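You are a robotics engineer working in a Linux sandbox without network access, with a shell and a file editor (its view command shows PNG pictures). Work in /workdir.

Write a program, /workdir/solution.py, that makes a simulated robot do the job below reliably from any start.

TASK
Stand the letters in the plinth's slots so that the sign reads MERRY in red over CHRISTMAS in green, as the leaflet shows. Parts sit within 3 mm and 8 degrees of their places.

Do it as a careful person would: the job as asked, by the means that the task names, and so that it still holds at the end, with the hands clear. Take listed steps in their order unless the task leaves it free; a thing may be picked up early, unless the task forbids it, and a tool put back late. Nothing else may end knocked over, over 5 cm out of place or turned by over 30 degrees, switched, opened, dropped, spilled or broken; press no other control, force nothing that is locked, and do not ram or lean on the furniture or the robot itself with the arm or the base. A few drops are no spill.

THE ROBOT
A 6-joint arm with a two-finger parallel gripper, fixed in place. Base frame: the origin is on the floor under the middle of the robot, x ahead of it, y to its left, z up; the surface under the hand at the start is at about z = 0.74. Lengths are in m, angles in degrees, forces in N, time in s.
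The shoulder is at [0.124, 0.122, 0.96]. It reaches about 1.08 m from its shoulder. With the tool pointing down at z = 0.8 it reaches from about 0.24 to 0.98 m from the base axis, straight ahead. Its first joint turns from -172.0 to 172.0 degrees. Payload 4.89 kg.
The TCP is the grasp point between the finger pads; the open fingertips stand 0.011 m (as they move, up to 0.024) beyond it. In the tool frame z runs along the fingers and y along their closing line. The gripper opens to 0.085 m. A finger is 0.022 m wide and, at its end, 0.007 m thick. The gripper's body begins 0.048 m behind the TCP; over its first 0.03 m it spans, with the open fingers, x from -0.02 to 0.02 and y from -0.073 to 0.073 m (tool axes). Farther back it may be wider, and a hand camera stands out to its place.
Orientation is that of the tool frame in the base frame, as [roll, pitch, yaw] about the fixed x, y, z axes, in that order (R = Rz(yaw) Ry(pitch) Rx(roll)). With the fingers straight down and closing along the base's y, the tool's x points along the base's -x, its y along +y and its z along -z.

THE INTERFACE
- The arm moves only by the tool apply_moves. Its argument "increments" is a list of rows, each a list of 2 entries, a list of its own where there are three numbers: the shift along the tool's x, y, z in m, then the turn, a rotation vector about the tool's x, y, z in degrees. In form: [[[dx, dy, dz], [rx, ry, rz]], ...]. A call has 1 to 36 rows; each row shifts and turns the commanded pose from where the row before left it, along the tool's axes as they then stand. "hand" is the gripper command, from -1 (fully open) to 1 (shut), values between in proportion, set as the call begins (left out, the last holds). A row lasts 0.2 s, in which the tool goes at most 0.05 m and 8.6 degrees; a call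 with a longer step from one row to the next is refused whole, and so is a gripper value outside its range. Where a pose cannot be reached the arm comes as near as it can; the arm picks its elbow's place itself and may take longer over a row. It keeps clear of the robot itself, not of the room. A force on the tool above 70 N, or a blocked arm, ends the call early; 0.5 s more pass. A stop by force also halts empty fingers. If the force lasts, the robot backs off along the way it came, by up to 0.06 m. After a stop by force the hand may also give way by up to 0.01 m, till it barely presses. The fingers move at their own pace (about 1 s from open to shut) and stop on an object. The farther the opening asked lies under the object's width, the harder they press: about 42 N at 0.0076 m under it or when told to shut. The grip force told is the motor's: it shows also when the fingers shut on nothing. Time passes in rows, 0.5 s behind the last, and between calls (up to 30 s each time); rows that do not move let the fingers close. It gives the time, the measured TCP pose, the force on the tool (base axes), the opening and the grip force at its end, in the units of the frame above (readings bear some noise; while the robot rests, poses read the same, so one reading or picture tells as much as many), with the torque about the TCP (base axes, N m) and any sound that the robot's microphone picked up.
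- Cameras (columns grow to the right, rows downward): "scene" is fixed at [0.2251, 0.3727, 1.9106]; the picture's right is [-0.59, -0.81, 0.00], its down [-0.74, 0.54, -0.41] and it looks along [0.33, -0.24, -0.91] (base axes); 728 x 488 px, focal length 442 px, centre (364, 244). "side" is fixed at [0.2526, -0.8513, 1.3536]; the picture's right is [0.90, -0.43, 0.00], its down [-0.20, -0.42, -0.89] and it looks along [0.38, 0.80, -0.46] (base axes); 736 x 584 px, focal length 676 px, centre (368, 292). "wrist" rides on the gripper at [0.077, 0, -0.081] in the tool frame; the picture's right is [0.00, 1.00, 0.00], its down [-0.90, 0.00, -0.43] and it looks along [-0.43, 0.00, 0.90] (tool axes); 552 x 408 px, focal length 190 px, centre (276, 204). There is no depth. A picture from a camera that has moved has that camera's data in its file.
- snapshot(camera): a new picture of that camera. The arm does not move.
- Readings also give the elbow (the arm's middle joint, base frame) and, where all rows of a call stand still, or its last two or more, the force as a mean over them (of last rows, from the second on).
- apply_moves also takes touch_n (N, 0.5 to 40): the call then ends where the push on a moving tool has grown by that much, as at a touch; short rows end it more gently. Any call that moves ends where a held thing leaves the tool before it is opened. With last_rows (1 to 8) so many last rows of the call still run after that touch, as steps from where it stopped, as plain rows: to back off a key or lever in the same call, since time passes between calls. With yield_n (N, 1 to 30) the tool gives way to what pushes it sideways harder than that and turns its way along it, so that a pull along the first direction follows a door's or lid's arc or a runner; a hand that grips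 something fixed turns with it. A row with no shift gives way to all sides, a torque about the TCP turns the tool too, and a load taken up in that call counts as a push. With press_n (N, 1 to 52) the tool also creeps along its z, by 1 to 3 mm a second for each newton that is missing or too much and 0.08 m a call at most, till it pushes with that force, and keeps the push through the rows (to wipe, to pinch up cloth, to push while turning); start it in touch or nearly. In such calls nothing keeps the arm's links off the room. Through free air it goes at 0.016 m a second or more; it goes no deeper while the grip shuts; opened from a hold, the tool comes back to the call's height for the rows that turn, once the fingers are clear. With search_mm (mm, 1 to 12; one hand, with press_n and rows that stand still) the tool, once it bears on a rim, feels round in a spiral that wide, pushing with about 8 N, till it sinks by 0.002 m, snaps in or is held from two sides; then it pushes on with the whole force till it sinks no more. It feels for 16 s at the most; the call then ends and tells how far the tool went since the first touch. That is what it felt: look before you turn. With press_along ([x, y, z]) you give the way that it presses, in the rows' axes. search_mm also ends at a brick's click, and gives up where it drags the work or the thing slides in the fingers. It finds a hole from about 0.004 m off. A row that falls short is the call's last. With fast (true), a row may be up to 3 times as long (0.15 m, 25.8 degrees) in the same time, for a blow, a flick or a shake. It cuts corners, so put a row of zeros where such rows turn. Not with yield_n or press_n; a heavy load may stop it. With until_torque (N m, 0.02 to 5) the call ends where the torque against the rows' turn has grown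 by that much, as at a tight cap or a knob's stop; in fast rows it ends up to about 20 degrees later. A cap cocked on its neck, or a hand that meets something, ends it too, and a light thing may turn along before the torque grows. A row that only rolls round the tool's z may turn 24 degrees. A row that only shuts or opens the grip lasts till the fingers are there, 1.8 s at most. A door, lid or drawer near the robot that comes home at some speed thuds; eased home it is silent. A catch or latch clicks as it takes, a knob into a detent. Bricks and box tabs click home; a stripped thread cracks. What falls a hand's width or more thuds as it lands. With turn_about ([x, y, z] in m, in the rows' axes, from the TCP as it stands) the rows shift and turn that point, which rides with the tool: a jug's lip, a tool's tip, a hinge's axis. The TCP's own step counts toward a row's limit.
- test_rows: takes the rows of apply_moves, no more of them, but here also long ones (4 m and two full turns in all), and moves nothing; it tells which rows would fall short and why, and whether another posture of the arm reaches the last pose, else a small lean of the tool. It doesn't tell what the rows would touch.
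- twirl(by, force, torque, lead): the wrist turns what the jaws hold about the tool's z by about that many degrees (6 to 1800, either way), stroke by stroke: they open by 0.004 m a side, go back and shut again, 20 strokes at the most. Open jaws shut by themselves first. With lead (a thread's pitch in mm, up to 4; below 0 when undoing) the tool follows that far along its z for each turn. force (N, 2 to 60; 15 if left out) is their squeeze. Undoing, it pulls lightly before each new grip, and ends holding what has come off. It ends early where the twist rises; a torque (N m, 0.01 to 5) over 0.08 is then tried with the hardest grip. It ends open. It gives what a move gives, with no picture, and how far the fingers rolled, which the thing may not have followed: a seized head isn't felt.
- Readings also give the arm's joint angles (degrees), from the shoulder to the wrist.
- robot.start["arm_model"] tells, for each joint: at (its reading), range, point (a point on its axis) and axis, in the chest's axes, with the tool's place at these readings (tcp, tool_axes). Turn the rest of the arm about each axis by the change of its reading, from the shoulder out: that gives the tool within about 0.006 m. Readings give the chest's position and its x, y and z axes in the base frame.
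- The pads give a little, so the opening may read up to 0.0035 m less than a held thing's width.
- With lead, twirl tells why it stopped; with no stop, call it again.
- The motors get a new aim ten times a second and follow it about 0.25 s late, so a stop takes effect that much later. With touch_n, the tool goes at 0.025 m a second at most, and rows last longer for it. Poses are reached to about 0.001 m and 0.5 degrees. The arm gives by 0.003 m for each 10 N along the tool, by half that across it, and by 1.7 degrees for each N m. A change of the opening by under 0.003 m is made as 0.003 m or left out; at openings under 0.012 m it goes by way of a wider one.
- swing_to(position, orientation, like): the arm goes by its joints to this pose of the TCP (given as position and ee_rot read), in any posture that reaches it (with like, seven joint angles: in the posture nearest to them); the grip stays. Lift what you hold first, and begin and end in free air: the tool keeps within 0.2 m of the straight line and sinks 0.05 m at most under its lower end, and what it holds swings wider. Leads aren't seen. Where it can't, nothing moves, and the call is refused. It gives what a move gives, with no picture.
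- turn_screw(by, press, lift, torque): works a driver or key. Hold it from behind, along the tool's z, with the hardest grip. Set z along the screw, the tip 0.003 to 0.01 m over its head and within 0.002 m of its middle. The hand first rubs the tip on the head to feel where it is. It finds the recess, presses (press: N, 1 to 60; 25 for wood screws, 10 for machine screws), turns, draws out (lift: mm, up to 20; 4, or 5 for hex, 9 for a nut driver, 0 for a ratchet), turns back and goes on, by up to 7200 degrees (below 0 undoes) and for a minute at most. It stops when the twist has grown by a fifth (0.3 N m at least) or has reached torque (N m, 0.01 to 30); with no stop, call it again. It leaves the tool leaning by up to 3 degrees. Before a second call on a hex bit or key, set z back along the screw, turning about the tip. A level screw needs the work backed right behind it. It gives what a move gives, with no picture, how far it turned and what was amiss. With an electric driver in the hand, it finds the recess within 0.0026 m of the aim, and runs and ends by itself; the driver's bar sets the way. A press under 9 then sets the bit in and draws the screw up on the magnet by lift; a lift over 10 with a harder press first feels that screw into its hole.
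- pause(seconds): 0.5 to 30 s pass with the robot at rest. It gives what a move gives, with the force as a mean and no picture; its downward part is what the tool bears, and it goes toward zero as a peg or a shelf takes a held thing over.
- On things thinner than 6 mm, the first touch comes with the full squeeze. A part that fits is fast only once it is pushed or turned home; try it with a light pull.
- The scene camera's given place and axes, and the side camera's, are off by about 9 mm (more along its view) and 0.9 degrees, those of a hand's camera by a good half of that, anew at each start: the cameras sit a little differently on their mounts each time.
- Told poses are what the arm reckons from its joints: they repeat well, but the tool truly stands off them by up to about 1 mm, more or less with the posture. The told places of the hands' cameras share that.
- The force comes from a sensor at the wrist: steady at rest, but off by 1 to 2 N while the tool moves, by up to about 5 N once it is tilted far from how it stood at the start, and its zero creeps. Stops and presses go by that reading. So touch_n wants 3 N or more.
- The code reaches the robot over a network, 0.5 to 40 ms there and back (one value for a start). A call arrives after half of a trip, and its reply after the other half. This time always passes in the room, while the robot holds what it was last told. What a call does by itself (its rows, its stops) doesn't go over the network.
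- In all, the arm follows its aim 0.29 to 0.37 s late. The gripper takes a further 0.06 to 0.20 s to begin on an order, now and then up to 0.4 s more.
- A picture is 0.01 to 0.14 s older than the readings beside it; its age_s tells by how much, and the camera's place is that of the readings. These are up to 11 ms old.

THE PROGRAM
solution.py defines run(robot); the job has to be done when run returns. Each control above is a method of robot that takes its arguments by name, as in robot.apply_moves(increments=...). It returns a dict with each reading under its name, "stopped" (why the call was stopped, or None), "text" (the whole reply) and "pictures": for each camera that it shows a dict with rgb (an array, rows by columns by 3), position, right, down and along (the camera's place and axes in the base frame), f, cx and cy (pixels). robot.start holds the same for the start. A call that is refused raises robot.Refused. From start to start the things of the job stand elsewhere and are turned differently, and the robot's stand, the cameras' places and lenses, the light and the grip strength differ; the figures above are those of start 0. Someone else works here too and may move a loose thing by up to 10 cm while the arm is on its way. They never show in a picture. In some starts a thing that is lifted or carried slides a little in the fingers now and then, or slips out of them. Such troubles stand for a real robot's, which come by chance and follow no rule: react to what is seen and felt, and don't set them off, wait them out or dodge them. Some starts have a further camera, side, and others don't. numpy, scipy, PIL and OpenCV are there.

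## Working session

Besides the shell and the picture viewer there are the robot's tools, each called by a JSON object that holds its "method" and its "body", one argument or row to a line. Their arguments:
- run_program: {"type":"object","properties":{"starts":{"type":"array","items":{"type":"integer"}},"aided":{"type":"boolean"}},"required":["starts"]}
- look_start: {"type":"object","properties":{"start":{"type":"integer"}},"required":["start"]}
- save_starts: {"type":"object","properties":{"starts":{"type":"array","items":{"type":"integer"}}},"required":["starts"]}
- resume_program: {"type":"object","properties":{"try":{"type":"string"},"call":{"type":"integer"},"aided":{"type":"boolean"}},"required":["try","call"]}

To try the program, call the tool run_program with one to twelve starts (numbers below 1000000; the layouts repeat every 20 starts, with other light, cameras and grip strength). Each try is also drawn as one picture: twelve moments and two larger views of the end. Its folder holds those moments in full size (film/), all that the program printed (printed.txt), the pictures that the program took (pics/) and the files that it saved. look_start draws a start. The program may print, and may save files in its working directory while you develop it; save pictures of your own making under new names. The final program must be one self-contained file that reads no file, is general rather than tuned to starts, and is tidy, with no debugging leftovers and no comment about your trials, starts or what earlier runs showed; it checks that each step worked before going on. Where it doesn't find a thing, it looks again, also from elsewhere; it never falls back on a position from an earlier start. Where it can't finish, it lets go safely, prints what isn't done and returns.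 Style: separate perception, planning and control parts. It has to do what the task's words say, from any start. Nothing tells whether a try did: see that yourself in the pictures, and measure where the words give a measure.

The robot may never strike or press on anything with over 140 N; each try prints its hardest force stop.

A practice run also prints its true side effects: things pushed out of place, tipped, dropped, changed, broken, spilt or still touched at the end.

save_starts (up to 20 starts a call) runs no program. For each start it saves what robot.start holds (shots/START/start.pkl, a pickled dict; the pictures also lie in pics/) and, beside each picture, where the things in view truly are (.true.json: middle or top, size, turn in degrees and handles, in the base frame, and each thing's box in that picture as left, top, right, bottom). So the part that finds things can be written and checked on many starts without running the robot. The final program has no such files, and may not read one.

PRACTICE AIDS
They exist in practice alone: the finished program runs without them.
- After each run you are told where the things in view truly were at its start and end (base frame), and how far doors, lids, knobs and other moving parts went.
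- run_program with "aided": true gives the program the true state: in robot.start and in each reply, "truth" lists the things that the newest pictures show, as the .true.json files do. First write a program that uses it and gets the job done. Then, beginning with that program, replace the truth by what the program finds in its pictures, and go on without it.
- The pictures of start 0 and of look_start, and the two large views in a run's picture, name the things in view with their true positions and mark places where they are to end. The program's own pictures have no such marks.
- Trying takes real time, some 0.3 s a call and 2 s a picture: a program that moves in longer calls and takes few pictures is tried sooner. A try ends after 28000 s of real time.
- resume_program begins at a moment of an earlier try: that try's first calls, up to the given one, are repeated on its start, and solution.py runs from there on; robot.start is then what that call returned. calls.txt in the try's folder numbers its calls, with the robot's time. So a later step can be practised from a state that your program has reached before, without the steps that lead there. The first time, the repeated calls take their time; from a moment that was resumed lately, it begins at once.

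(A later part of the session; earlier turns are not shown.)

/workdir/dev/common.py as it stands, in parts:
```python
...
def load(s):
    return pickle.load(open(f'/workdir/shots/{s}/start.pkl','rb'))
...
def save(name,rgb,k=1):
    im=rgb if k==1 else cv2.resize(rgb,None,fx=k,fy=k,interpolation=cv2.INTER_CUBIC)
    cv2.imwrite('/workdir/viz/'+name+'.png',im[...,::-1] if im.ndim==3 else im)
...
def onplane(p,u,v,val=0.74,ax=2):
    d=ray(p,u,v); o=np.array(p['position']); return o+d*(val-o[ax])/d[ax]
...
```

View /workdir/viz/a.png

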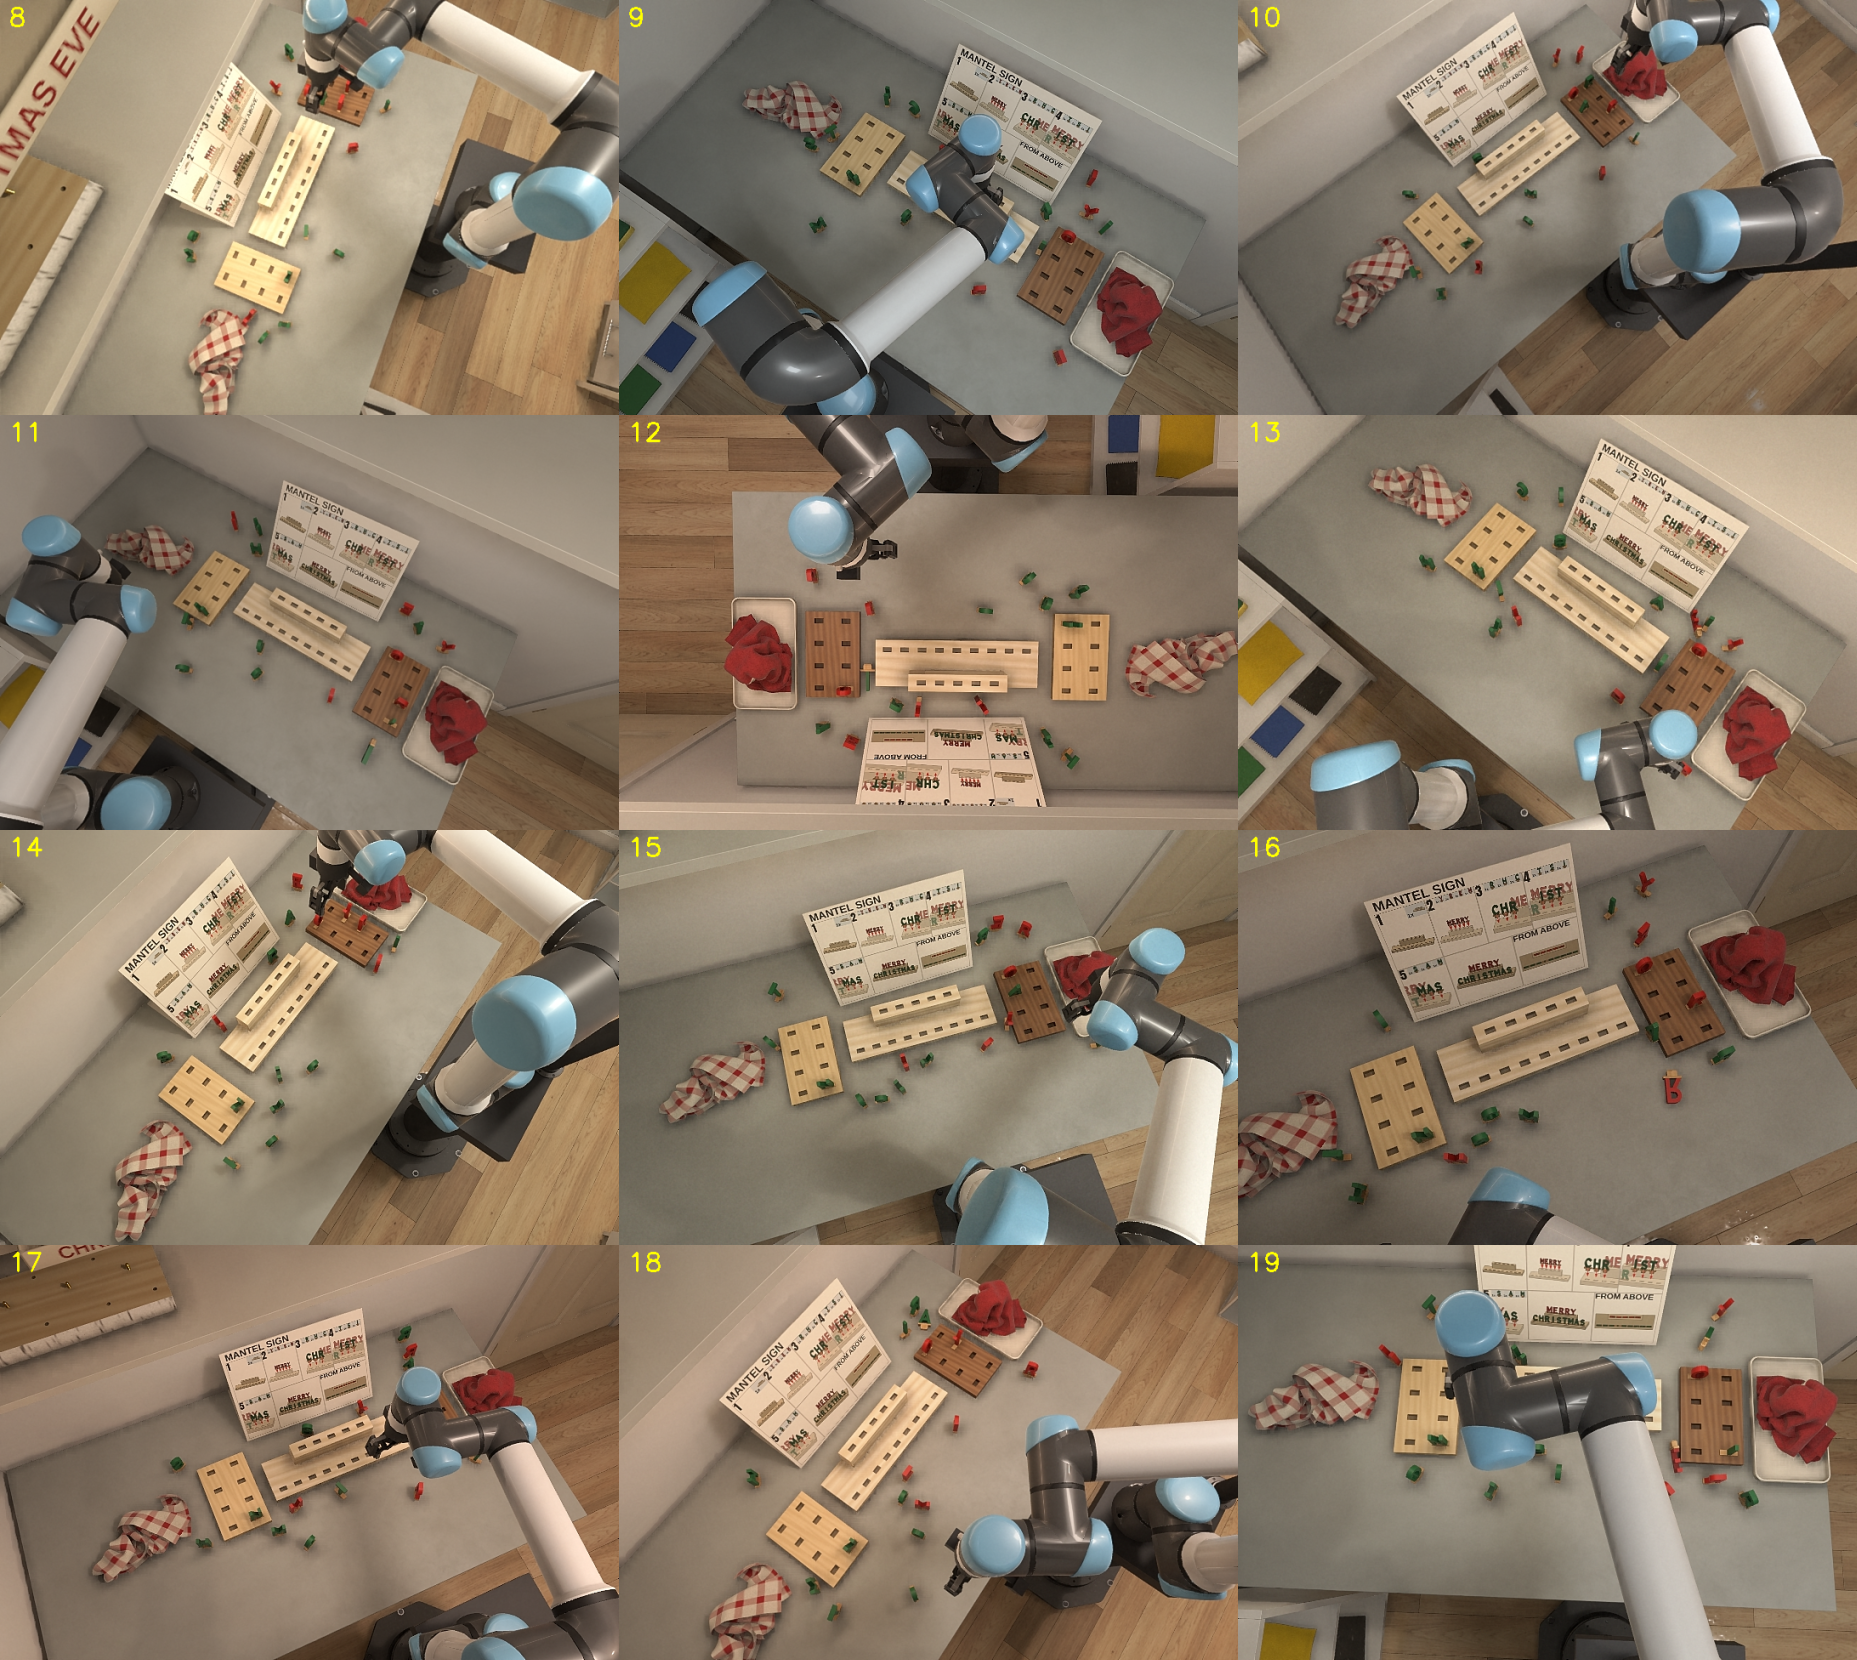

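```bash
cd /workdir/dev; python3 -c "
from common import *
PL={0:(0.634,0.06),3:(0.734,0.16),2:(0.634,0.06),12:(0.684,-0.04),7:(0.684,0.06)}
k=2016/1960
for s,pts in [(0,[(100*k,176*k),(400*k,10*k)]),(3,[(400*k,(1552-1423)*k),(680*k,(1677-1423)*k)]),(2,[(340*k,(1005-949)*k),(660*k,(1375-949)*k)]),(12,[(100/.85,(803-415)/.85),(500/.85,(806-415)/.85)]),(7,[(300*k,(1452-1423)*k),(600*k,(1478-1423)*k)])]:
    p=load(s)['pictures']['scene']
    print(s,[[round(onplane(p,u,v,z)[0]-PL[s][0],3) for u,v in pts] for z in (1.1,1.2,1.3,1.4,1.5)])
"
cd /workdir; cat > dev/gather.py <<'E'
import numpy as np, time, pickle, cv2
from scipy.spatial.transform import Rotation as Rot
def pose(r):
    return np.array(r['position']), Rot.from_euler('xyz',r['ee_rot'],degrees=True).as_matrix()
def down(yaw,tilt=0):
    return Rot.from_euler('z',yaw,degrees=True).as_matrix()@np.diag([-1.,1,-1])@Rot.from_euler('y',tilt,degrees=True).as_matrix()
class G:
    def __init__(s,robot):
        s.robot=robot; s.r=robot.start; s.p,s.R=pose(s.r); s.yaw=0; s.tilt=0; s.log=[]
    def go(s,p,yaw,tilt=0,**k):
        p=np.array(p,float); p0=s.p
        n=int(max(1,np.ceil(np.linalg.norm(p-s.p)/0.045),np.ceil(np.hypot(yaw-s.yaw,tilt-s.tilt)/8)))
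        rows=[]
        for i in range(1,n+1):
            pi=p0+(p-p0)*i/n; Ri=down(s.yaw+(yaw-s.yaw)*i/n,s.tilt+(tilt-s.tilt)*i/n)
            rows.append([list(s.R.T@(pi-s.p)),list(Rot.from_matrix(s.R.T@Ri).as_rotvec(degrees=True))]); s.p,s.R=pi,Ri
        s.yaw,s.tilt=yaw,tilt
        rows+=[[[0,0,0],[0,0,0]]]*2
        for i in range(0,len(rows),36): s.r=s.robot.apply_moves(increments=rows[i:i+36],**k)
        pm,Rm=pose(s.r)
        print(p,yaw,tilt,'err',np.round((pm-p)*1e3,1),np.round(Rot.from_matrix(s.R.T@Rm).as_rotvec(degrees=True),2),s.r['stopped'],s.r['joint angles'])
    def snap(s,cam='wrist',tag=''):
        a=s.robot.snapshot(camera=cam); r={k:v for k,v in s.r.items() if k!='pictures'}
        s.log.append(dict(cam=cam,tag=tag,pic=a['pictures'][cam],r=r,truth=a.get('truth')))
    def dump(s):
        pickle.dump(s.log,open('log.pkl','wb'))
E
cat dev/gather.py > solution.py; cat >> solution.py <<'E'
def run(robot):
    g=G(robot)
    g.go([0.55,0.06,1.0],0,hand=1.0); g.snap(tag='closed')
    for p,yaw,tilt in [([0.66,0.06,0.93],0,0),([0.63,0.10,0.92],80,0),([0.58,0.06,0.93],150,0),([0.63,0.02,0.92],-80,0),([0.6,0.06,0.92],0,25),([0.66,0.06,0.92],0,-25)]:
        g.go(p,yaw,tilt); g.snap(tag='plinth')
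    for y in (0.62,0.38,0.14,-0.1,-0.34):
        g.go([0.52,y,0.97],0,0); g.snap(tag='survey')
    for y in (-0.34,-0.1,0.14,0.38,0.62):
        g.go([0.72,y,0.97],0,15); g.snap(tag='survey')
    T=robot.start['truth']
    if isinstance(T,dict): T=T['things']
    for t in sorted(T,key=lambda t:-t['centre'][1]):
        if 'letter' not in t['name'] or 'holder' in t['name']: continue
        c=np.array(t['centre'])
        for off in (0,35,-35):
            yaw=(t['yaw']+180)%180-90+off
            if t['tilt']>45: yaw=off*2
            R=down(yaw)
            p=np.array([c[0],c[1],0.87 if t['tilt']<45 else 0.85])+R[:,0]*(0.0 if t['tilt']<45 else -0.04)
            g.go([g.p[0],g.p[1],0.92],g.yaw) if np.linalg.norm(p-g.p)>0.05 else None
            if np.linalg.norm(p[:2]-g.p[:2])>0.05: g.go([p[0],p[1],0.92],yaw)
            g.go(p,yaw,hand=-1.0); g.snap(tag=t['name'])
    g.dump()
E
```

```text
0 [[np.float64(0.339), np.float64(0.362)], [np.float64(0.247), np.float64(0.267)], [np.float64(0.155), np.float64(0.172)], [np.float64(0.062), np.float64(0.077)], [np.float64(-0.03), np.float64(-0.019)]]
3 [[np.float64(0.171), np.float64(0.184)], [np.float64(0.127), np.float64(0.139)], [np.float64(0.084), np.float64(0.093)], [np.float64(0.04), np.float64(0.048)], [np.float64(-0.004), np.float64(0.003)]]
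2 [[np.float64(0.168), np.float64(0.234)], [np.float64(0.129), np.float64(0.187)], [np.float64(0.091), np.float64(0.14)], [np.float64(0.052), np.float64(0.093)], [np.float64(0.013), np.float64(0.047)]]
12 [[np.float64(0.196), np.float64(0.204)], [np.float64(0.149), np.float64(0.155)], [np.float64(0.101), np.float64(0.106)], [np.float64(0.053), np.float64(0.057)], [np.float64(0.005), np.float64(0.008)]]
7 [[np.float64(0.33), np.float64(0.317)], [np.float64(0.254), np.float64(0.242)], [np.float64(0.177), np.float64(0.166)], [np.float64(0.1), np.float64(0.09)], [np.float64(0.023), np.float64(0.015)]]
```

{"method": "run_program", "body": {
  "starts": [0],
  "aided": true
}}

```text
start 0: the program ran to its end; ended at 215 s after 158 calls; force stops 0; side effects: none; picture: runs/003_start0/film.png
truly, at the start (base frame, m): red letter m middle [0.812, 0.368, 0.776], turned 91.0 degrees; red letter e middle [0.584, -0.234, 0.782], turned -90.0 degrees; red letter r middle [0.457, -0.261, 0.776], turned 95.0 degrees; red letter r middle [0.838, -0.375, 0.776], turned -144.0 degrees; red letter y middle [0.644, -0.306, 0.782], turned -90.0 degrees; green letter c middle [0.495, 0.193, 0.776], turned -157.0 degrees; green letter h middle [0.36, 0.218, 0.776], turned -91.0 degrees; green letter r middle [0.845, -0.214, 0.776], turned 132.0 degrees; green letter i middle [0.527, -0.136, 0.746], turned 53.0 degrees; green letter s middle [0.506, 0.097, 0.776], turned -20.0 degrees; green letter t middle [0.402, 0.377, 0.776], turned 62.0 degrees; green letter m middle [0.676, 0.524, 0.75], turned 176.0 degrees; green letter a middle [0.79, -0.251, 0.776], turned -31.0 degrees; green letter s middle [0.809, 0.44, 0.776], turned -18.0 degrees; stepped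 sign plinth middle [0.634, 0.06, 0.781], turned -90.0 degrees; red letter o middle [0.704, -0.234, 0.782], turned -90.0 degrees
truly, at the end (base frame, m): red letter m middle [0.812, 0.368, 0.776], turned 91.0 degrees; red letter e middle [0.584, -0.234, 0.782], turned -90.0 degrees; red letter r middle [0.457, -0.261, 0.776], turned 95.0 degrees; red letter r middle [0.838, -0.375, 0.776], turned -144.0 degrees; red letter y middle [0.644, -0.306, 0.782], turned -90.0 degrees; green letter c middle [0.495, 0.193, 0.776], turned -157.0 degrees; green letter h middle [0.36, 0.218, 0.776], turned -91.0 degrees; green letter r middle [0.845, -0.214, 0.776], turned 132.0 degrees; green letter i middle [0.527, -0.136, 0.746], turned 53.0 degrees; green letter s middle [0.506, 0.097, 0.776], turned -20.0 degrees; green letter t middle [0.402, 0.377, 0.776], turned 62.0 degrees; green letter m middle [0.676, 0.524, 0.75], turned 176.0 degrees; green letter a middle [0.79, -0.251, 0.776], turned -31.0 degrees; green letter s middle [0.809, 0.44, 0.776], turned -18.0 degrees; red christmas t-shirt middle [0.626, -0.458, 0.78], its own corners (two of the hem, then the upper outer ends) [[0.618, -0.384, 0.746], [0.636, -0.454, 0.745], [0.525, -0.499, 0.745], [0.705, -0.403, 0.745]], the middle of its top edge [0.61, -0.515, 0.75], 18% lying open; washing tray middle [0.614, -0.452, 0.751], turned -180.0 degrees
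17.4, 90.0, -4.1]
[ 0.704 -0.234  0.92 ] -35.0 0 err [  -2.3 -116.    -0.9] [ 0.  -0.3  0.1] None [-39.2, 36.4, 0.0, 74.8, 111.5, 90.0, -4.1]
[ 0.79  -0.251  0.92 ] 59.0 0 err [  -1.6 -116.8   -0.8] [ 0.  -0.2  0.2] None [-36.3, 48.9, 0.0, 52.5, 101.5, 89.8, -95.1]
[ 0.79  -0.251  0.87 ] 59.0 0 err [  -1.7 -117.    -0.8] [ 0.  -0.2  0.3] None [-36.3, 51.0, 0.0, 56.2, 107.3, 89.8, -95.1]
[ 0.79  -0.251  0.87 ] 94.0 0 err [  -1.5 -117.1   -0.5] [ 0.1 -0.3  0.2] None [-36.3, 51.1, 0.0, 56.0, 107.0, 89.7, -130.1]
[ 0.79  -0.251  0.87 ] 24.0 0 err [  -1.7 -116.9   -0.7] [ 0.1 -0.2  0.1] None [-36.3, 50.9, 0.0, 56.4, 107.5, 89.9, -60.2]
[ 0.79  -0.251  0.92 ] 24.0 0 err [  -2.  -116.8   -0.8] [ 0.1 -0.2  0.1] None [-36.3, 48.8, 0.0, 52.8, 101.7, 89.9, -60.2]
[ 0.457 -0.261  0.92 ] 5.0 0 err [  -2.8 -115.4   -1.4] [-0.1 -0.1  0.2] None [-58.0, 13.5, 0.0, 109.4, 122.9, 89.8, -62.8]
[ 0.457 -0.261  0.87 ] 5.0 0 err [  -2.5 -115.7   -1.5] [-0.1 -0.1  0.2] None [-58.0, 17.8, 0.0, 112.6, 130.4, 89.9, -62.8]
[ 0.457 -0.261  0.87 ] 40.0 0 err [  -2.5 -115.7   -1.4] [-0.1 -0.2  0.4] None [-58.0, 17.8, 0.0, 112.5, 130.2, 89.8, -97.6]
[ 0.457 -0.261  0.87 ] -30.0 0 err [  -2.5 -115.6   -1.4] [ 0.  -0.1  0.2] None [-57.9, 17.8, 0.0, 112.7, 130.5, 90.0, -27.7]
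[ 0.457 -0.261  0.92 ] -30.0 0 err [  -2.5 -115.5   -1.9] [ 0.  -0.1  0.2] None [-57.9, 13.5, 0.0, 109.4, 123.0, 90.0, -27.7]
[ 0.644 -0.306  0.92 ] 0.0 0 err [  -2.2 -116.7   -1.1] [-0.1 -0.2  0.4] None [-46.8, 34.9, 0.0, 77.3, 112.2, 89.8, -46.4]
[ 0.644 -0.306  0.87 ] 0.0 0 err [  -2.3 -116.    -1.1] [-0.1 -0.2  0.4] None [-46.8, 37.8, 0.0, 80.5, 118.3, 89.8, -46.4]
[ 0.644 -0.306  0.87 ] 35.0 0 err [  -2.3 -115.9   -1. ] [-0.1 -0.2  0.3] None [-46.8, 37.8, 0.0, 80.3, 118.1, 89.7, -81.5]
[ 0.644 -0.306  0.87 ] -35.0 0 err [  -2.3 -115.7   -1.1] [ 0.  -0.1  0.3] None [-46.7, 37.7, 0.0, 80.5, 118.4, 90.0, -11.4]
[ 0.644 -0.306  0.92 ] -35.0 0 err [  -2.2 -115.9   -1.2] [ 0.  -0.1  0.3] None [-46.7, 34.8, 0.0, 77.4, 112.4, 90.0, -11.4]
[ 0.838 -0.375  0.92 ] -54.0 0 err [ -17.5 -111.6   -1.6] [-0.2 -0.3 -1.2] None [-41.2, 73.7, 0.0, 4.3, 78.4, 89.9, 11.6]
[ 0.838 -0.375  0.87 ] -54.0 0 err [ -16.9 -112.3   -0.9] [-0.2 -0.3 -1.3] None [-41.2, 70.5, 0.0, 18.3, 89.1, 89.9, 11.6]
[ 0.838 -0.375  0.87 ] -19.0 0 err [ -16.7 -112.3   -1.4] [-0.3 -0.3 -0.8] None [-41.3, 70.7, 0.0, 17.9, 88.8, 89.6, -23.0]
[ 0.838 -0.375  0.87 ] -89.0 0 err [ -16.9 -112.4   -1.3] [-0.4 -0.1 -1. ] None [-41.2, 70.3, 0.0, 18.7, 89.3, 89.8, 46.8]
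```

```bash
cd /workdir; head -30 runs/003_start0/printed.txt | cut -c1-150; ls runs/003_start0
```

```text
[0.55 0.06 1.  ] 0 0 err [ 0.1 -0.3  0.3] [-0.1  0.2  0.1] None [-8.8, 1.4, 0.0, 109.9, 111.1, 89.9, -8.7]
[0.66 0.06 0.93] 0 0 err [ 0.2 -0.3 -0.2] [-0.1  0.2  0.2] None [-7.2, 19.9, 0.0, 98.6, 118.4, 89.9, -7.0]
[0.63 0.1  0.92] 80 0 err [ 0.6 -0.2 -0.6] [ 0.  -0.1 -0. ] None [-3.5, 17.6, 0.0, 103.7, 121.3, 89.9, -83.5]
[0.58 0.06 0.93] 150 0 err [ 0.2  0.1 -0.5] [-0.1  0.   0. ] None [-8.2, 10.0, 0.0, 111.9, 121.8, 90.1, -158.2]
[0.63 0.02 0.92] -80 0 err [0.7 0.3 1.4] [-0.2  0.1 -0.1] None [-11.6, 16.4, 0.0, 105.1, 121.7, 89.9, 68.3]
[0.6  0.06 0.92] 0 25 err [0.8 0.7 1. ] [ 0.1  0.3 -0. ] None [-6.5, 25.7, 0.0, 88.4, 89.1, 92.9, -5.9]
[0.66 0.06 0.92] 0 -25 err [0.7 0.6 1. ] [ 0.16 -0.   -0.09] None [-8.5, 15.1, 0.0, 118.8, 158.7, 86.6, -7.8]
[0.52 0.62 0.97] 0 0 err [0.2 0.8 0.8] [-0.  -0.1 -0.1] None [43.5, 40.3, 0.0, 60.1, 100.5, 90.1, 43.4]
[0.52 0.38 0.97] 0 0 err [0.3 0.4 0.9] [-0.  -0.1 -0.1] None [26.6, 16.6, 0.0, 96.7, 113.4, 90.0, 26.5]
[0.52 0.14 0.97] 0 0 err [0.  0.4 0.8] [-0.1 -0.1 -0.1] None [0.8, 1.2, 0.0, 114.8, 116.2, 89.9, 0.7]
[ 0.52 -0.1   0.97] 0 0 err [0.2 0.5 1.2] [-0.2 -0.1 -0.1] None [-28.8, -0.2, 0.0, 116.2, 116.0, 89.8, -28.9]
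[ 0.52 -0.34  0.97] 0 0 err [0.2 0.7 1.7] [-0.2 -0.2 -0.1] None [-50.1, 13.3, 0.0, 100.7, 114.0, 89.7, -50.1]
[ 0.72 -0.34  0.97] 0 15 err [0.1 0.8 1.3] [ 0.2  0.1 -0. ] None [-34.8, 44.7, 0.0, 50.5, 82.8, 98.6, -33.8]
[ 0.72 -0.1   0.97] 0 15 err [0.1 0.7 1.2] [ 0.2  0.1 -0. ] None [-18.3, 33.9, 0.0, 68.3, 88.0, 94.9, -17.7]
[0.72 0.14 0.97] 0 15 err [0.3 0.7 1. ] [ 0.2  0.1 -0. ] None [0.6, 35.0, 0.0, 66.4, 86.3, 90.1, 0.6]
[0.72 0.38 0.97] 0 15 err [0.4 0.4 0.7] [ 0.3  0.1 -0. ] None [18.4, 48.4, 0.0, 43.4, 77.5, 85.6, 17.8]
[0.72 0.62 0.97] 0 15 err [-5.000e-01 -1.163e+02  1.000e-01] [-0.17 -0.1  -0.1 ] None [26.1, 70.1, 0.0, 1.8, 58.5, 83.3, 25.2]
[0.72 0.62 0.92] 0 0 err [  -0.7 -116.4    0.3] [-0.2 -0.2 -0.1] None [28.0, 51.1, 0.0, 48.4, 99.8, 89.9, 28.0]
[0.716 0.524 0.92 ] 0 0 err [-1.000e-01 -1.164e+02  9.000e-01] [-0.3 -0.2 -0.1] None [21.8, 41.9, 0.0, 65.0, 107.2, 89.8, 21.8]
[0.716 0.524 0.85 ] 0 0 err [  -0.2 -116.6    0.2] [-0.1 -0.1 -0.1] None [21.9, 45.7, 0.0, 69.1, 114.9, 90.0, 21.8]
[0.68968081 0.5615877  0.85      ] 70 0 err [  -0.6 -116.5    0.2] [ 0.2 -0.2 -0.1] None [25.3, 45.5, 0.0, 69.6, 115.3, 90.0, -44.8]
[0.68968081 0.5615877  0.92      ] 70 0 err [  -0.5 -116.6    0. ] [ 0.2 -0.2  0. ] None [25.3, 41.8, 0.0, 65.3, 107.3, 90.0, -44.8]
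[0.68968081 0.4864123  0.92      ] -70 0 err [  -0.3 -116.6    0.4] [-0.1 -0.1 -0.1] None [19.9, 36.3, 0.0, 74.7, 111.1, 90.1, 89.8]
[0.68968081 0.4864123  0.85      ] -70 0 err [   0.  -116.3    0.2] [-0.1 -0.1 -0.1] None [19.9, 40.4, 0.0, 78.8, 119.3, 90.1, 89.8]
[0.68968081 0.4864123  0.92      ] -70 0 err [  -0.4 -116.6    0.2] [-0.1 -0.1 -0.1] None [19.9, 36.3, 0.0, 74.8, 111.1, 90.1, 89.8]
[0.809 0.44  0.92 ] 72.0 0 err [  -0.2 -116.8    0.4] [-0.  -0.1  0. ] None [13.9, 48.8, 0.0, 52.6, 101.5, 89.9, -58.1]
[0.809 0.44  0.87 ] 72.0 0 err [-3.000e-01 -1.166e+02  1.000e-01] [-0.  -0.1  0. ] None [13.9, 50.9, 0.0, 56.4, 107.3, 89.9, -58.1]
[0.809 0.44  0.87 ] 107.0 0 err [-6.000e-01 -1.165e+02  1.000e-01] [ 0.2  0.1 -0. ] None [13.9, 50.8, 0.0, 56.6, 107.6, 90.1, -93.1]
[0.809 0.44  0.87 ] 37.0 0 err [ 0.000e+00 -1.161e+02  1.000e-01] [ 0.1 -0.2  0.1] None [13.9, 50.9, 0.0, 56.4, 107.5, 90.0, -23.0]
[0.809 0.44  0.92 ] 37.0 0 err [ 1.000e-01 -1.163e+02  4.000e-01] [ 0.1 -0.2  0.1] None [13.9, 48.8, 0.0, 52.7, 101.7, 90.0, -23.0]
calls.txt
film
film.png
log.pkl
pics
printed.txt
solution.py
```

```bash
cd /workdir/dev; python3 -c "
from common import *
L=pickle.load(open('../runs/003_start0/log.pkl','rb'))
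ims=[L[i]['pic']['rgb'] for i in (0,1,2,5,6,8,12,13,15)]
save('a',np.vstack([np.hstack(ims[i:i+3]) for i in range(0,9,3)]))
"
```

```text
(no output)
```

View /workdir/viz/a.png

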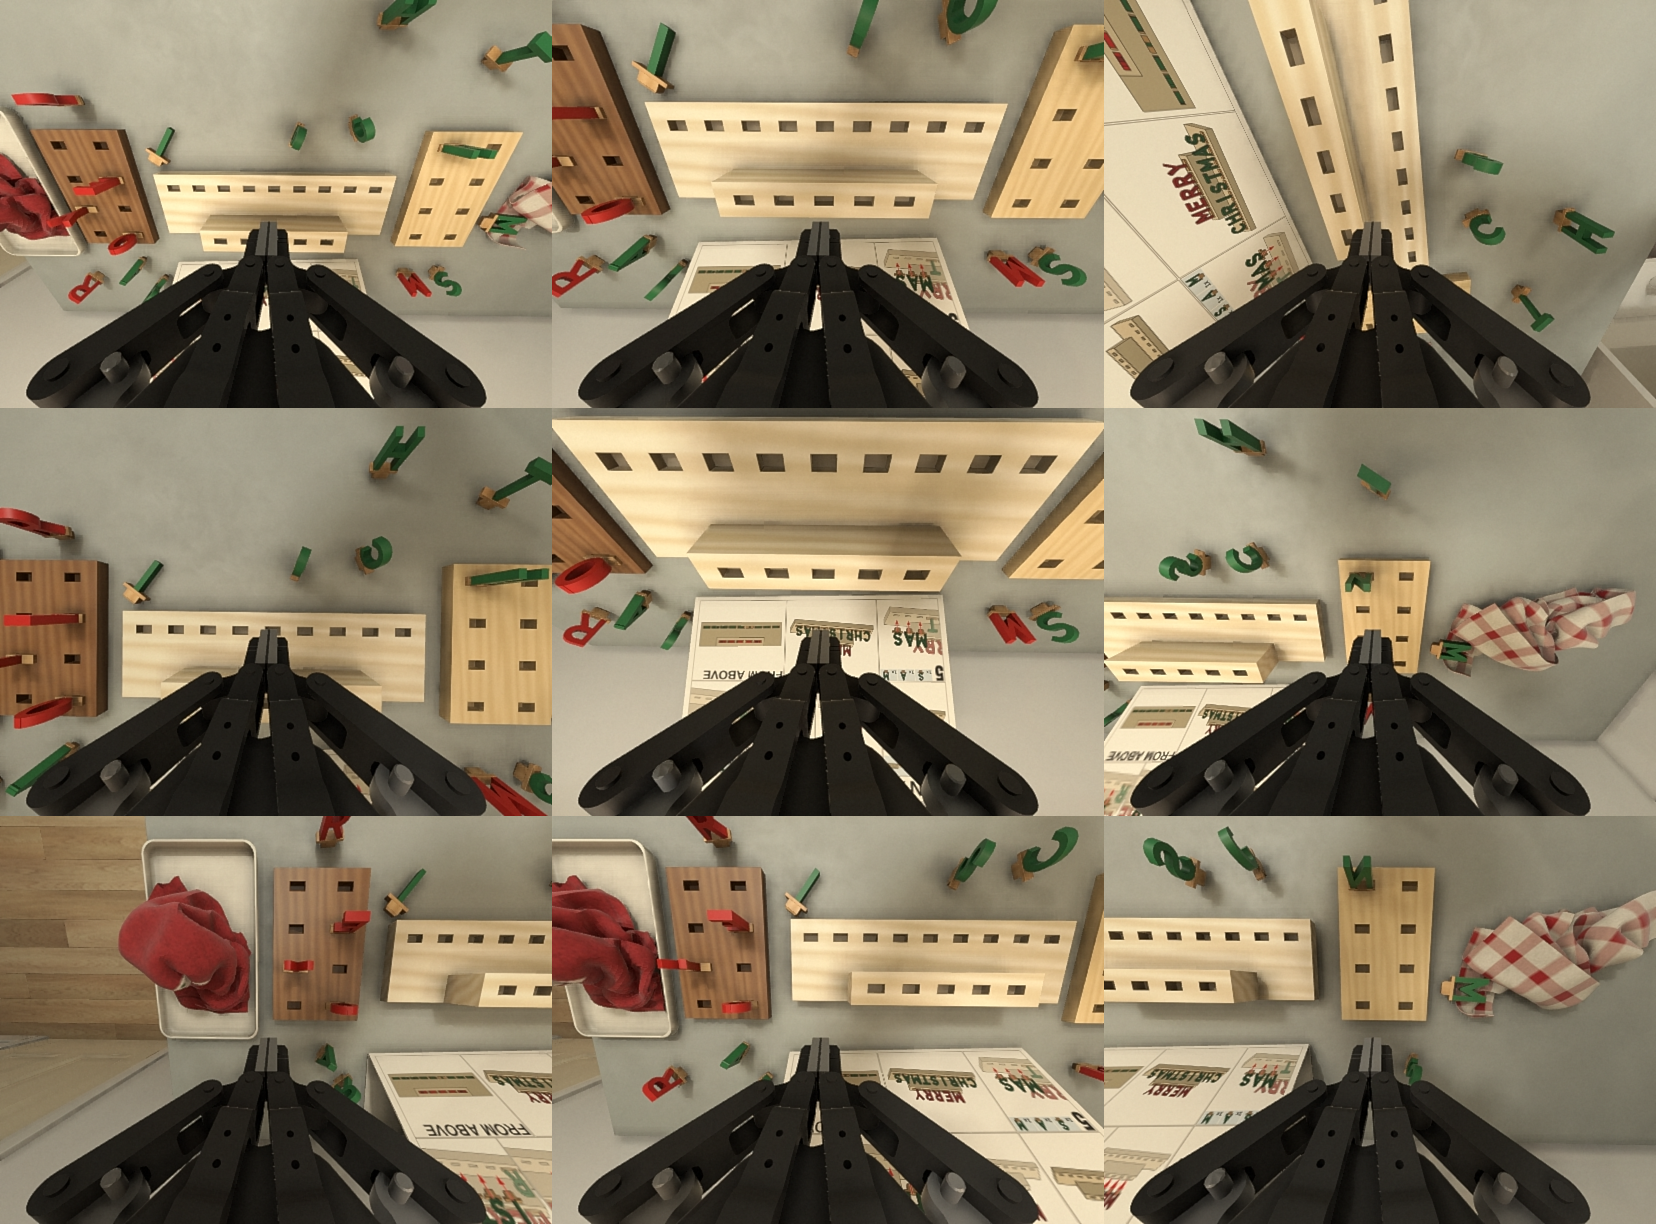

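```bash
cd /workdir/dev; cat > cal0.py <<'E'
from common import *
from scipy.spatial.transform import Rotation as Rot
from scipy.optimize import least_squares
from scipy.ndimage import map_coordinates
L=pickle.load(open('../runs/003_start0/log.pkl','rb'))
V=[L[i]['pic'] for i in (0,1,2,3,4,5,6,9,13,14)]
def cam(p,x):
    R=np.stack([p['right'],p['down'],p['along']],1); U,_,W=np.linalg.svd(R); R=U@W
    return p['position']+R@x[:3], R@Rot.from_rotvec(x[3:6]).as_matrix()
def pr(p,x,X):
    o,R=cam(p,x); d=(X-o)@R; n=d[...,:2]/d[...,2:]
    n=n*(1+x[7]*(n**2).sum(-1,keepdims=True))
    return n*p['f']*(1+x[6])+np.array([p['cx'],p['cy']])-0.5
# x: 0-5 mount, 6 f, 7 k1, 8 px, 9 py, 10 yaw, 11 pitch, 12 xf, 13 xb, 14 zf, 15 zb, 16 w, 17 d
x0=np.array([0,0,0,0,0,0,0,0,0.634,0.06,0,0.046,-0.04,0.04,0.762,0.822,0.022,0.014])
def slots(x):
    return np.array([[x[12],(i-4)*x[11],x[14]] for i in range(9)]+[[x[13],(i-2)*x[11],x[15]] for i in range(5)])
def W(x,P): return P@Rot.from_euler('z',x[10]).as_matrix().T+[x[8],x[9],0]
obs=[]
for k,p in enumerate(V):
    g=p['rgb'][...,0].astype(np.float32); bg=cv2.morphologyEx(g,cv2.MORPH_CLOSE,np.ones((21,21)))
    m=((g<0.68*bg)&(bg>170)).astype(np.uint8); n,lab,st,c=cv2.connectedComponentsWithStats(m)
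    c=c[(st[:,4]>25)&(st[:,4]<900)&(st[:,4]>0.55*st[:,2]*st[:,3])]
    uv=pr(p,x0,W(x0,slots(x0)))
    D=np.linalg.norm(uv[:,None]-c[None],axis=2)
    for j in range(14):
        if D[j].min()<16: obs.append((k,j,c[D[j].argmin()]))
print(len(obs))
free=[0,1,2,3,4,5,8,9,10,11,12,13,14,15]
def full(y,free,base):
    x=base.copy(); x[free]=y; return x
def res(y):
    x=full(y,free,x0); S=W(x,slots(x))
    return np.r_[np.concatenate([pr(V[k],x,S[j])-c for k,j,c in obs]),(x[8]-0.634)*1e5]
r=least_squares(res,x0[free],loss='cauchy',x_scale=0.01); x=full(r.x,free,x0); print(x,np.median(np.abs(r.fun)))
def rim(x):
    P=[];N=[]
    for c in slots(x):
        for s in(-1,1):
            for t in(-.6,-.2,.2,.6):
                P.append(c+[s*x[17]/2,t*x[16]/2,0]);N.append([0,1,0])
            for t in(-.4,0,.4):
                P.append(c+[t*x[17]/2,s*x[16]/2,0]);N.append([1,0,0])
    return W(x,np.array(P)),np.array(N,float)
for free in ([0,1,2,3,4,5,8,9,10,11,12,13,14,15,16,17],list(range(18))):
  for it in range(4):
    P,T=rim(x); E=[]
    for k,p in enumerate(V):
        uv=pr(p,x,P); t=pr(p,x,P+T*1e-3)-uv; t/=np.linalg.norm(t,axis=1,keepdims=True); n=t[:,::-1]*[1,-1]
        cen=np.repeat(pr(p,x,W(x,slots(x))),14,0); n*=np.sign(((uv-cen)*n).sum(1))[:,None]
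        s=np.arange(-2.5,2.51,0.25); Q=uv[:,None]+s[None,:,None]*n[:,None]
        g=map_coordinates(p['rgb'][...,0].astype(float),[Q[...,1],Q[...,0]],order=1)
        lo,hi=g[:,:3].mean(1),g[:,-3:].mean(1); a=(g-lo[:,None])/np.maximum(hi-lo,1)[:,None]
        e=2.5-np.trapezoid(a,s,axis=1)
        seen=np.repeat([any(o[0]==k and o[1]==j for o in obs) for j in range(14)],14)
        ok=seen&(hi-lo>50)&(hi>170)&(abs(e)<2)
        E.append((ok,n,uv+e[:,None]*n))
    def res(y):
        z=full(y,free,x); P,_=rim(z)
        return np.r_[np.concatenate([((pr(p,z,P[ok])-q[ok])*n[ok]).sum(1) for p,(ok,n,q) in zip(V,E)]),(z[8]-0.634)*1e5]
    r=least_squares(res,x[free],loss='cauchy',f_scale=0.4,x_scale=0.01); x=full(r.x,free,x)
  print(x,np.median(np.abs(r.fun)),len(r.fun))
  if len(free)<18: np.save('cal0.npy',x)
  i=0
  for ok,n,q in E:
    f=r.fun[i:i+ok.sum()]; i+=ok.sum(); print(ok.sum(),np.linalg.lstsq(n[ok],f,rcond=None)[0],f.std().round(2),end=';')
  print()
E
python3 cal0.py
```

```text
113
[ 0.006   0.0036 -0.008  -0.0035 -0.0096 -0.0119  0.      0.      0.634   0.0599 -0.0012  0.0459 -0.0361  0.0398  0.7661  0.8218  0.022   0.014 ] 0.11776886454128999
[ 0.0059  0.0032 -0.0083 -0.0043 -0.0094 -0.0114  0.      0.      0.634   0.0599 -0.0013  0.0459 -0.0362  0.0397  0.766   0.8218  0.0223  0.0124] 0.136782729062924 1555
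175 [-0.0024  0.0334] 0.17;196 [-0.0057  0.0291] 0.16;163 [ 0.0968 -0.1398] 0.21;14 [ 0.0307 -0.3089] 0.27;163 [-0.0672 -0.1784] 0.22;120 [ 0.0213 -0.1178] 0.19;182 [0.1131 0.0552] 0.28;149 [ 0.0378 -0.0342] 0.13;196 [0.0176 0.0544] 0.15;196 [-0.1361  0.1174] 0.19;
[ 0.0059  0.0032 -0.0088 -0.0042 -0.0094 -0.0113  0.0026  0.0005  0.634   0.0599 -0.0014  0.0459 -0.0362  0.0397  0.7658  0.8217  0.0224  0.0124] 0.13541693689115808 1555
175 [-0.0046  0.0155] 0.15;196 [-0.0137  0.0203] 0.16;163 [ 0.094  -0.1243] 0.2;14 [-0.0021 -0.3549] 0.3;163 [-0.0688 -0.1629] 0.21;120 [ 0.0277 -0.0895] 0.18;182 [0.1091 0.0406] 0.25;149 [ 0.0031 -0.0362] 0.13;196 [0.0381 0.0376] 0.13;196 [-0.1577  0.133 ] 0.2;
```

```bash
cd /workdir; python3 - <<'E'
s=open('dev/gather.py').read()
s=s.replace("print(p,yaw,tilt,'err',np.round((pm-p)*1e3,1),np.round(Rot.from_matrix(s.R.T@Rm).as_rotvec(degrees=True),2),s.r['stopped'],s.r['joint angles'])",
"""if k.get('touch_n') or s.r['stopped'] or np.linalg.norm(pm-p)>0.004: print(np.round(p,4),yaw,tilt,'err',np.round((pm-p)*1e3,1),np.round(Rot.from_matrix(s.R.T@Rm).as_rotvec(degrees=True),2),s.r['stopped'],s.r['ft_force'])
        if s.r['stopped'] or np.linalg.norm(pm-p)>0.004: s.p=pm""")
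open('dev/gather.py','w').write(s)
E
cat dev/gather.py > solution.py; cat >> solution.py <<'E'
def run(robot):
    g=G(robot)
    g.go([0.55,0.11,1.0],0,hand=1.0); g.snap(tag='plinth')
    for p,yaw,tilt in [([0.66,0.11,0.93],0,0),([0.63,0.25,0.92],80,0),([0.63,-0.05,0.92],-80,0),([0.62,0.11,0.92],0,25),([0.66,0.11,0.92],0,-25),([0.60,0.11,0.92],180-15,0)]:
        g.go(p,yaw,tilt); g.snap(tag='plinth')
    T=robot.start['truth']
    if isinstance(T,dict): T=T['things']
    T=list(T); px,py=0.634,0.11
    H=0.97
    g.go([0.6,0.11,H],0)
    for col,word,x,z in (('red','merry',px+0.04,0.822),('green','christmas',px-0.036,0.766)):
        for i,ch in enumerate(word):
            t=[t for t in T if t['name']==f'{col} letter {ch}'][0]; T.remove(t)
            c=np.array(t['centre']); top=t['foot_top_z'][1]
            yaw=(t['yaw']+90)%180-90   # tool yaw: tool x against/along the letter's width
            flip=abs((t['yaw']-yaw+180)%360-180)>90
            ty=90 if flip else -90
            g.go([c[0],c[1],H],yaw,hand=0.3)
            g.go([c[0],c[1],top+0.04],yaw); g.snap(tag='pre '+t['name'])
            g.go([c[0],c[1],top-0.008],yaw,touch_n=5)
            g.go(g.p,yaw,hand=1.0); g.go(g.p,yaw)
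            print(ch,'grip',g.r['gripper_width'],g.r['gripper_force'],g.r['ft_force'])
            g.snap(tag='grip '+t['name'])
            g.go([c[0],c[1],H],yaw)
            y=py-(i-len(word)//2)*0.046
            g.go([x,y,H],ty)
            g.go([x,y,z+0.065+0.006],ty); g.snap(tag='above '+t['name'])
            g.go([x,y,z+0.065-0.016],ty,touch_n=6)
            g.go(g.p,ty,hand=0.45); g.go(g.p,ty); g.snap(tag='in '+t['name'])
            g.go([x,y,H],ty)
    g.go([0.5,0.11,H],0,hand=1.0)
    for y in np.arange(-4,5)*0.046+py:
        g.go([0.59,y,0.93],0,-35); g.snap(tag='front')
    g.go([0.5,py,0.93],0,-35)
    g.go([0.52,py,0.84],0,-45)
    for y in np.arange(-4,5)*0.046+py:
        g.go([0.575,y,0.85],0,-50); g.snap(tag='front')
    g.go([0.52,py,0.92],0,-50)
    for y in np.arange(-2,3)*0.046+py:
        g.go([0.65,y,0.915],0,-50); g.snap(tag='back')
    g.dump()
E
```

```text
(no output)
```

{"method": "run_program", "body": {
  "starts": [14],
  "aided": true
}}

```text
start 14: the program ran to its end; ended at 431 s after 289 calls; force stops 0; side effects: none; picture: runs/004_start14/film.png
truly, at the start (base frame, m): red letter m middle [0.733, 0.271, 0.776], turned 171.0 degrees; red letter e middle [0.846, -0.265, 0.776], turned -159.0 degrees; red letter r middle [0.467, -0.164, 0.776], turned 107.0 degrees; red letter r middle [0.584, -0.256, 0.782], turned -90.0 degrees; red letter y middle [0.644, -0.256, 0.782], turned -90.0 degrees; green letter c middle [0.441, 0.217, 0.776], turned -105.0 degrees; green letter h middle [0.504, 0.291, 0.776], turned -40.0 degrees; green letter r middle [0.745, 0.003, 0.776], turned -98.0 degrees; green letter i middle [0.46, -0.261, 0.776], turned 108.0 degrees; green letter s middle [0.41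, 0.446, 0.776], turned 78.0 degrees; green letter t middle [0.462, 0.55, 0.776], turned -180.0 degrees; green letter m middle [0.454, 0.365, 0.776], turned -105.0 degrees; green letter a middle [0.785, -0.141, 0.776], turned -97.0 degrees; green letter s middle [0.796, 0.439, 0.776], turned -123.0 degrees; red letter o middle [0.704, -0.184, 0.782], turned -90.0 degrees; dark letter holder middle [0.614, -0.22, 0.75], turned -90.0 degrees
truly, at the end (base frame, m): red letter m middle [0.674, 0.204, 0.844], turned -90.0 degrees; red letter e middle [0.674, 0.158, 0.844], turned -90.0 degrees; red letter r middle [0.674, 0.112, 0.844], turned -90.0 degrees; red letter r middle [0.673, 0.066, 0.844], turned -90.0 degrees; red letter y middle [0.673, 0.02, 0.844], turned -91.0 degrees; green letter c middle [0.599, 0.297, 0.788], turned -90.0 degrees; green letter h middle [0.599, 0.251, 0.788], turned -90.0 degrees; green letter r middle [0.598, 0.205, 0.788], turned -91.0 degrees; green letter i middle [0.598, 0.159, 0.788], turned -90.0 degrees; green letter s middle [0.598, 0.113, 0.788], turned -90.0 degrees; green letter t middle [0.603, 0.075, 0.797], turned -88.0 degrees; green letter m middle [0.597, 0.021, 0.788], turned -90.0 degrees; green letter a middle [0.597, -0.025, 0.788], turned -91.0 degrees; green letter s middle [0.597, -0.071, 0.788], turned -90.0 degrees; stepped sign plinth middle [0.634, 0.113, 0.781], turned -90.0 degrees; leaflet middle [0.876, 0.134, 0.873], turned -90.0 degrees
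rr [ 0.3 -0.2  2.3] [-0.1 -0.1  0.5] None [-0.9, -0.1, 5.7]
[0.745 0.003 0.805] 82.0 0 err [-1.1 -0.8  1.7] [0.1 0.1 0.5] None [-0.2, 0.1, 0.6]
r grip 0.0121 35.8 [-0.2, 0.0, 0.2]
[0.598 0.202 0.815] 90 0 err [ 0.1 -0.5  3.8] [0.1 0.1 0.3] None [-1.7, -0.6, 5.0]
[ 0.46  -0.261  0.853] -72.0 0 err [-2.4  0.2  3.3] [ 0.1 -0.3  0.2] None [-0.2, 0.2, 0.1]
[ 0.46  -0.261  0.805] -72.0 0 err [-0.1  0.4 -0.1] [ 0.1 -0.3  0.2] None [-0.7, 0.1, 0.3]
i grip 0.0121 35.5 [-0.4, 0.1, 0.7]
[0.598 0.156 0.815] 90 0 err [ 0.9 -0.3 12.5] [-0.   0.4  0.3] stopped in row 1: the force on the tool changed by as much as was asked; the commanded pose now lies on the row's line, as far along as the tool got [-1.0, 0.6, -0.4]
[0.41  0.446 0.805] 78.0 0 err [ 2.1  0.5 -0.6] [-0.1  0.3  0.2] None [-0.8, 0.2, 0.1]
s grip 0.0121 35.9 [-1.0, 0.3, 0.0]
[0.598 0.11  0.815] -90 0 err [ 0.2 -0.5  1.4] [ 0.  -0.3  0.3] None [-1.0, 0.6, 0.9]
[0.462 0.55  0.805] 0.0 0 err [ 3.1 -0.2 -1.2] [0.5 0.  0.4] None [-0.7, 0.5, 0.2]
t grip 0.0121 35.4 [-0.6, 0.8, 0.4]
[0.598 0.064 0.815] 90 0 err [ 0.7 -0.9 14.9] [0.1 0.3 0.4] stopped in row 1: the force on the tool changed by as much as was asked; the commanded pose now lies on the row's line, as far along as the tool got [-0.2, 0.6, 1.8]
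[0.454 0.365 0.805] 75.0 0 err [ 1.5  1.  -1.6] [0.2 0.  0.2] None [-1.0, 0.5, 0.0]
m grip 0.0121 36.4 [-1.1, 0.3, 0.0]
[0.598 0.018 0.815] 90 0 err [-0.4  1.1 12. ] [-0.   0.2  0.4] stopped in row 1: the force on the tool changed by as much as was asked; the commanded pose now lies on the row's line, as far along as the tool got [-0.6, 0.5, -0.3]
[ 0.785 -0.141  0.805] 83.0 0 err [-0.8 -1.1  0.8] [-0.1  0.1  0.1] None [-0.6, 0.2, 0.4]
a grip 0.0121 36.2 [-0.4, 0.3, 0.4]
[ 0.598 -0.028  0.815] 90 0 err [-0.4 -1.1  3. ] [-0.   0.4  0.3] stopped in row 3: the force on the tool changed by as much as was asked; the commanded pose now lies on the row's line, as far along as the tool got [-0.2, 0.2, 0.7]
[0.796 0.439 0.97 ] 57.0 0 err [ 2.3  0.4 -4.3] [0.2 0.3 0.3] None [-0.5, 0.4, -0.3]
[0.796 0.439 0.805] 57.0 0 err [ 0.3 -1.1  0.8] [0.2 0.3 0.3] None [-0.8, 0.1, -0.1]
s grip 0.0121 35.8 [-0.9, 0.1, 0.2]
[ 0.598 -0.074  0.97 ] 90 0 err [-2.6  0.5  5.2] [-0.   0.5  0.4] None [-0.5, 0.6, -0.2]
[ 0.598 -0.074  0.815] 90 0 err [ 0.3 -0.5  2.8] [-0.   0.4  0.3] stopped in row 3: the force on the tool changed by as much as was asked; the commanded pose now lies on the row's line, as far along as the tool got [-0.7, 0.3, 0.5]
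```

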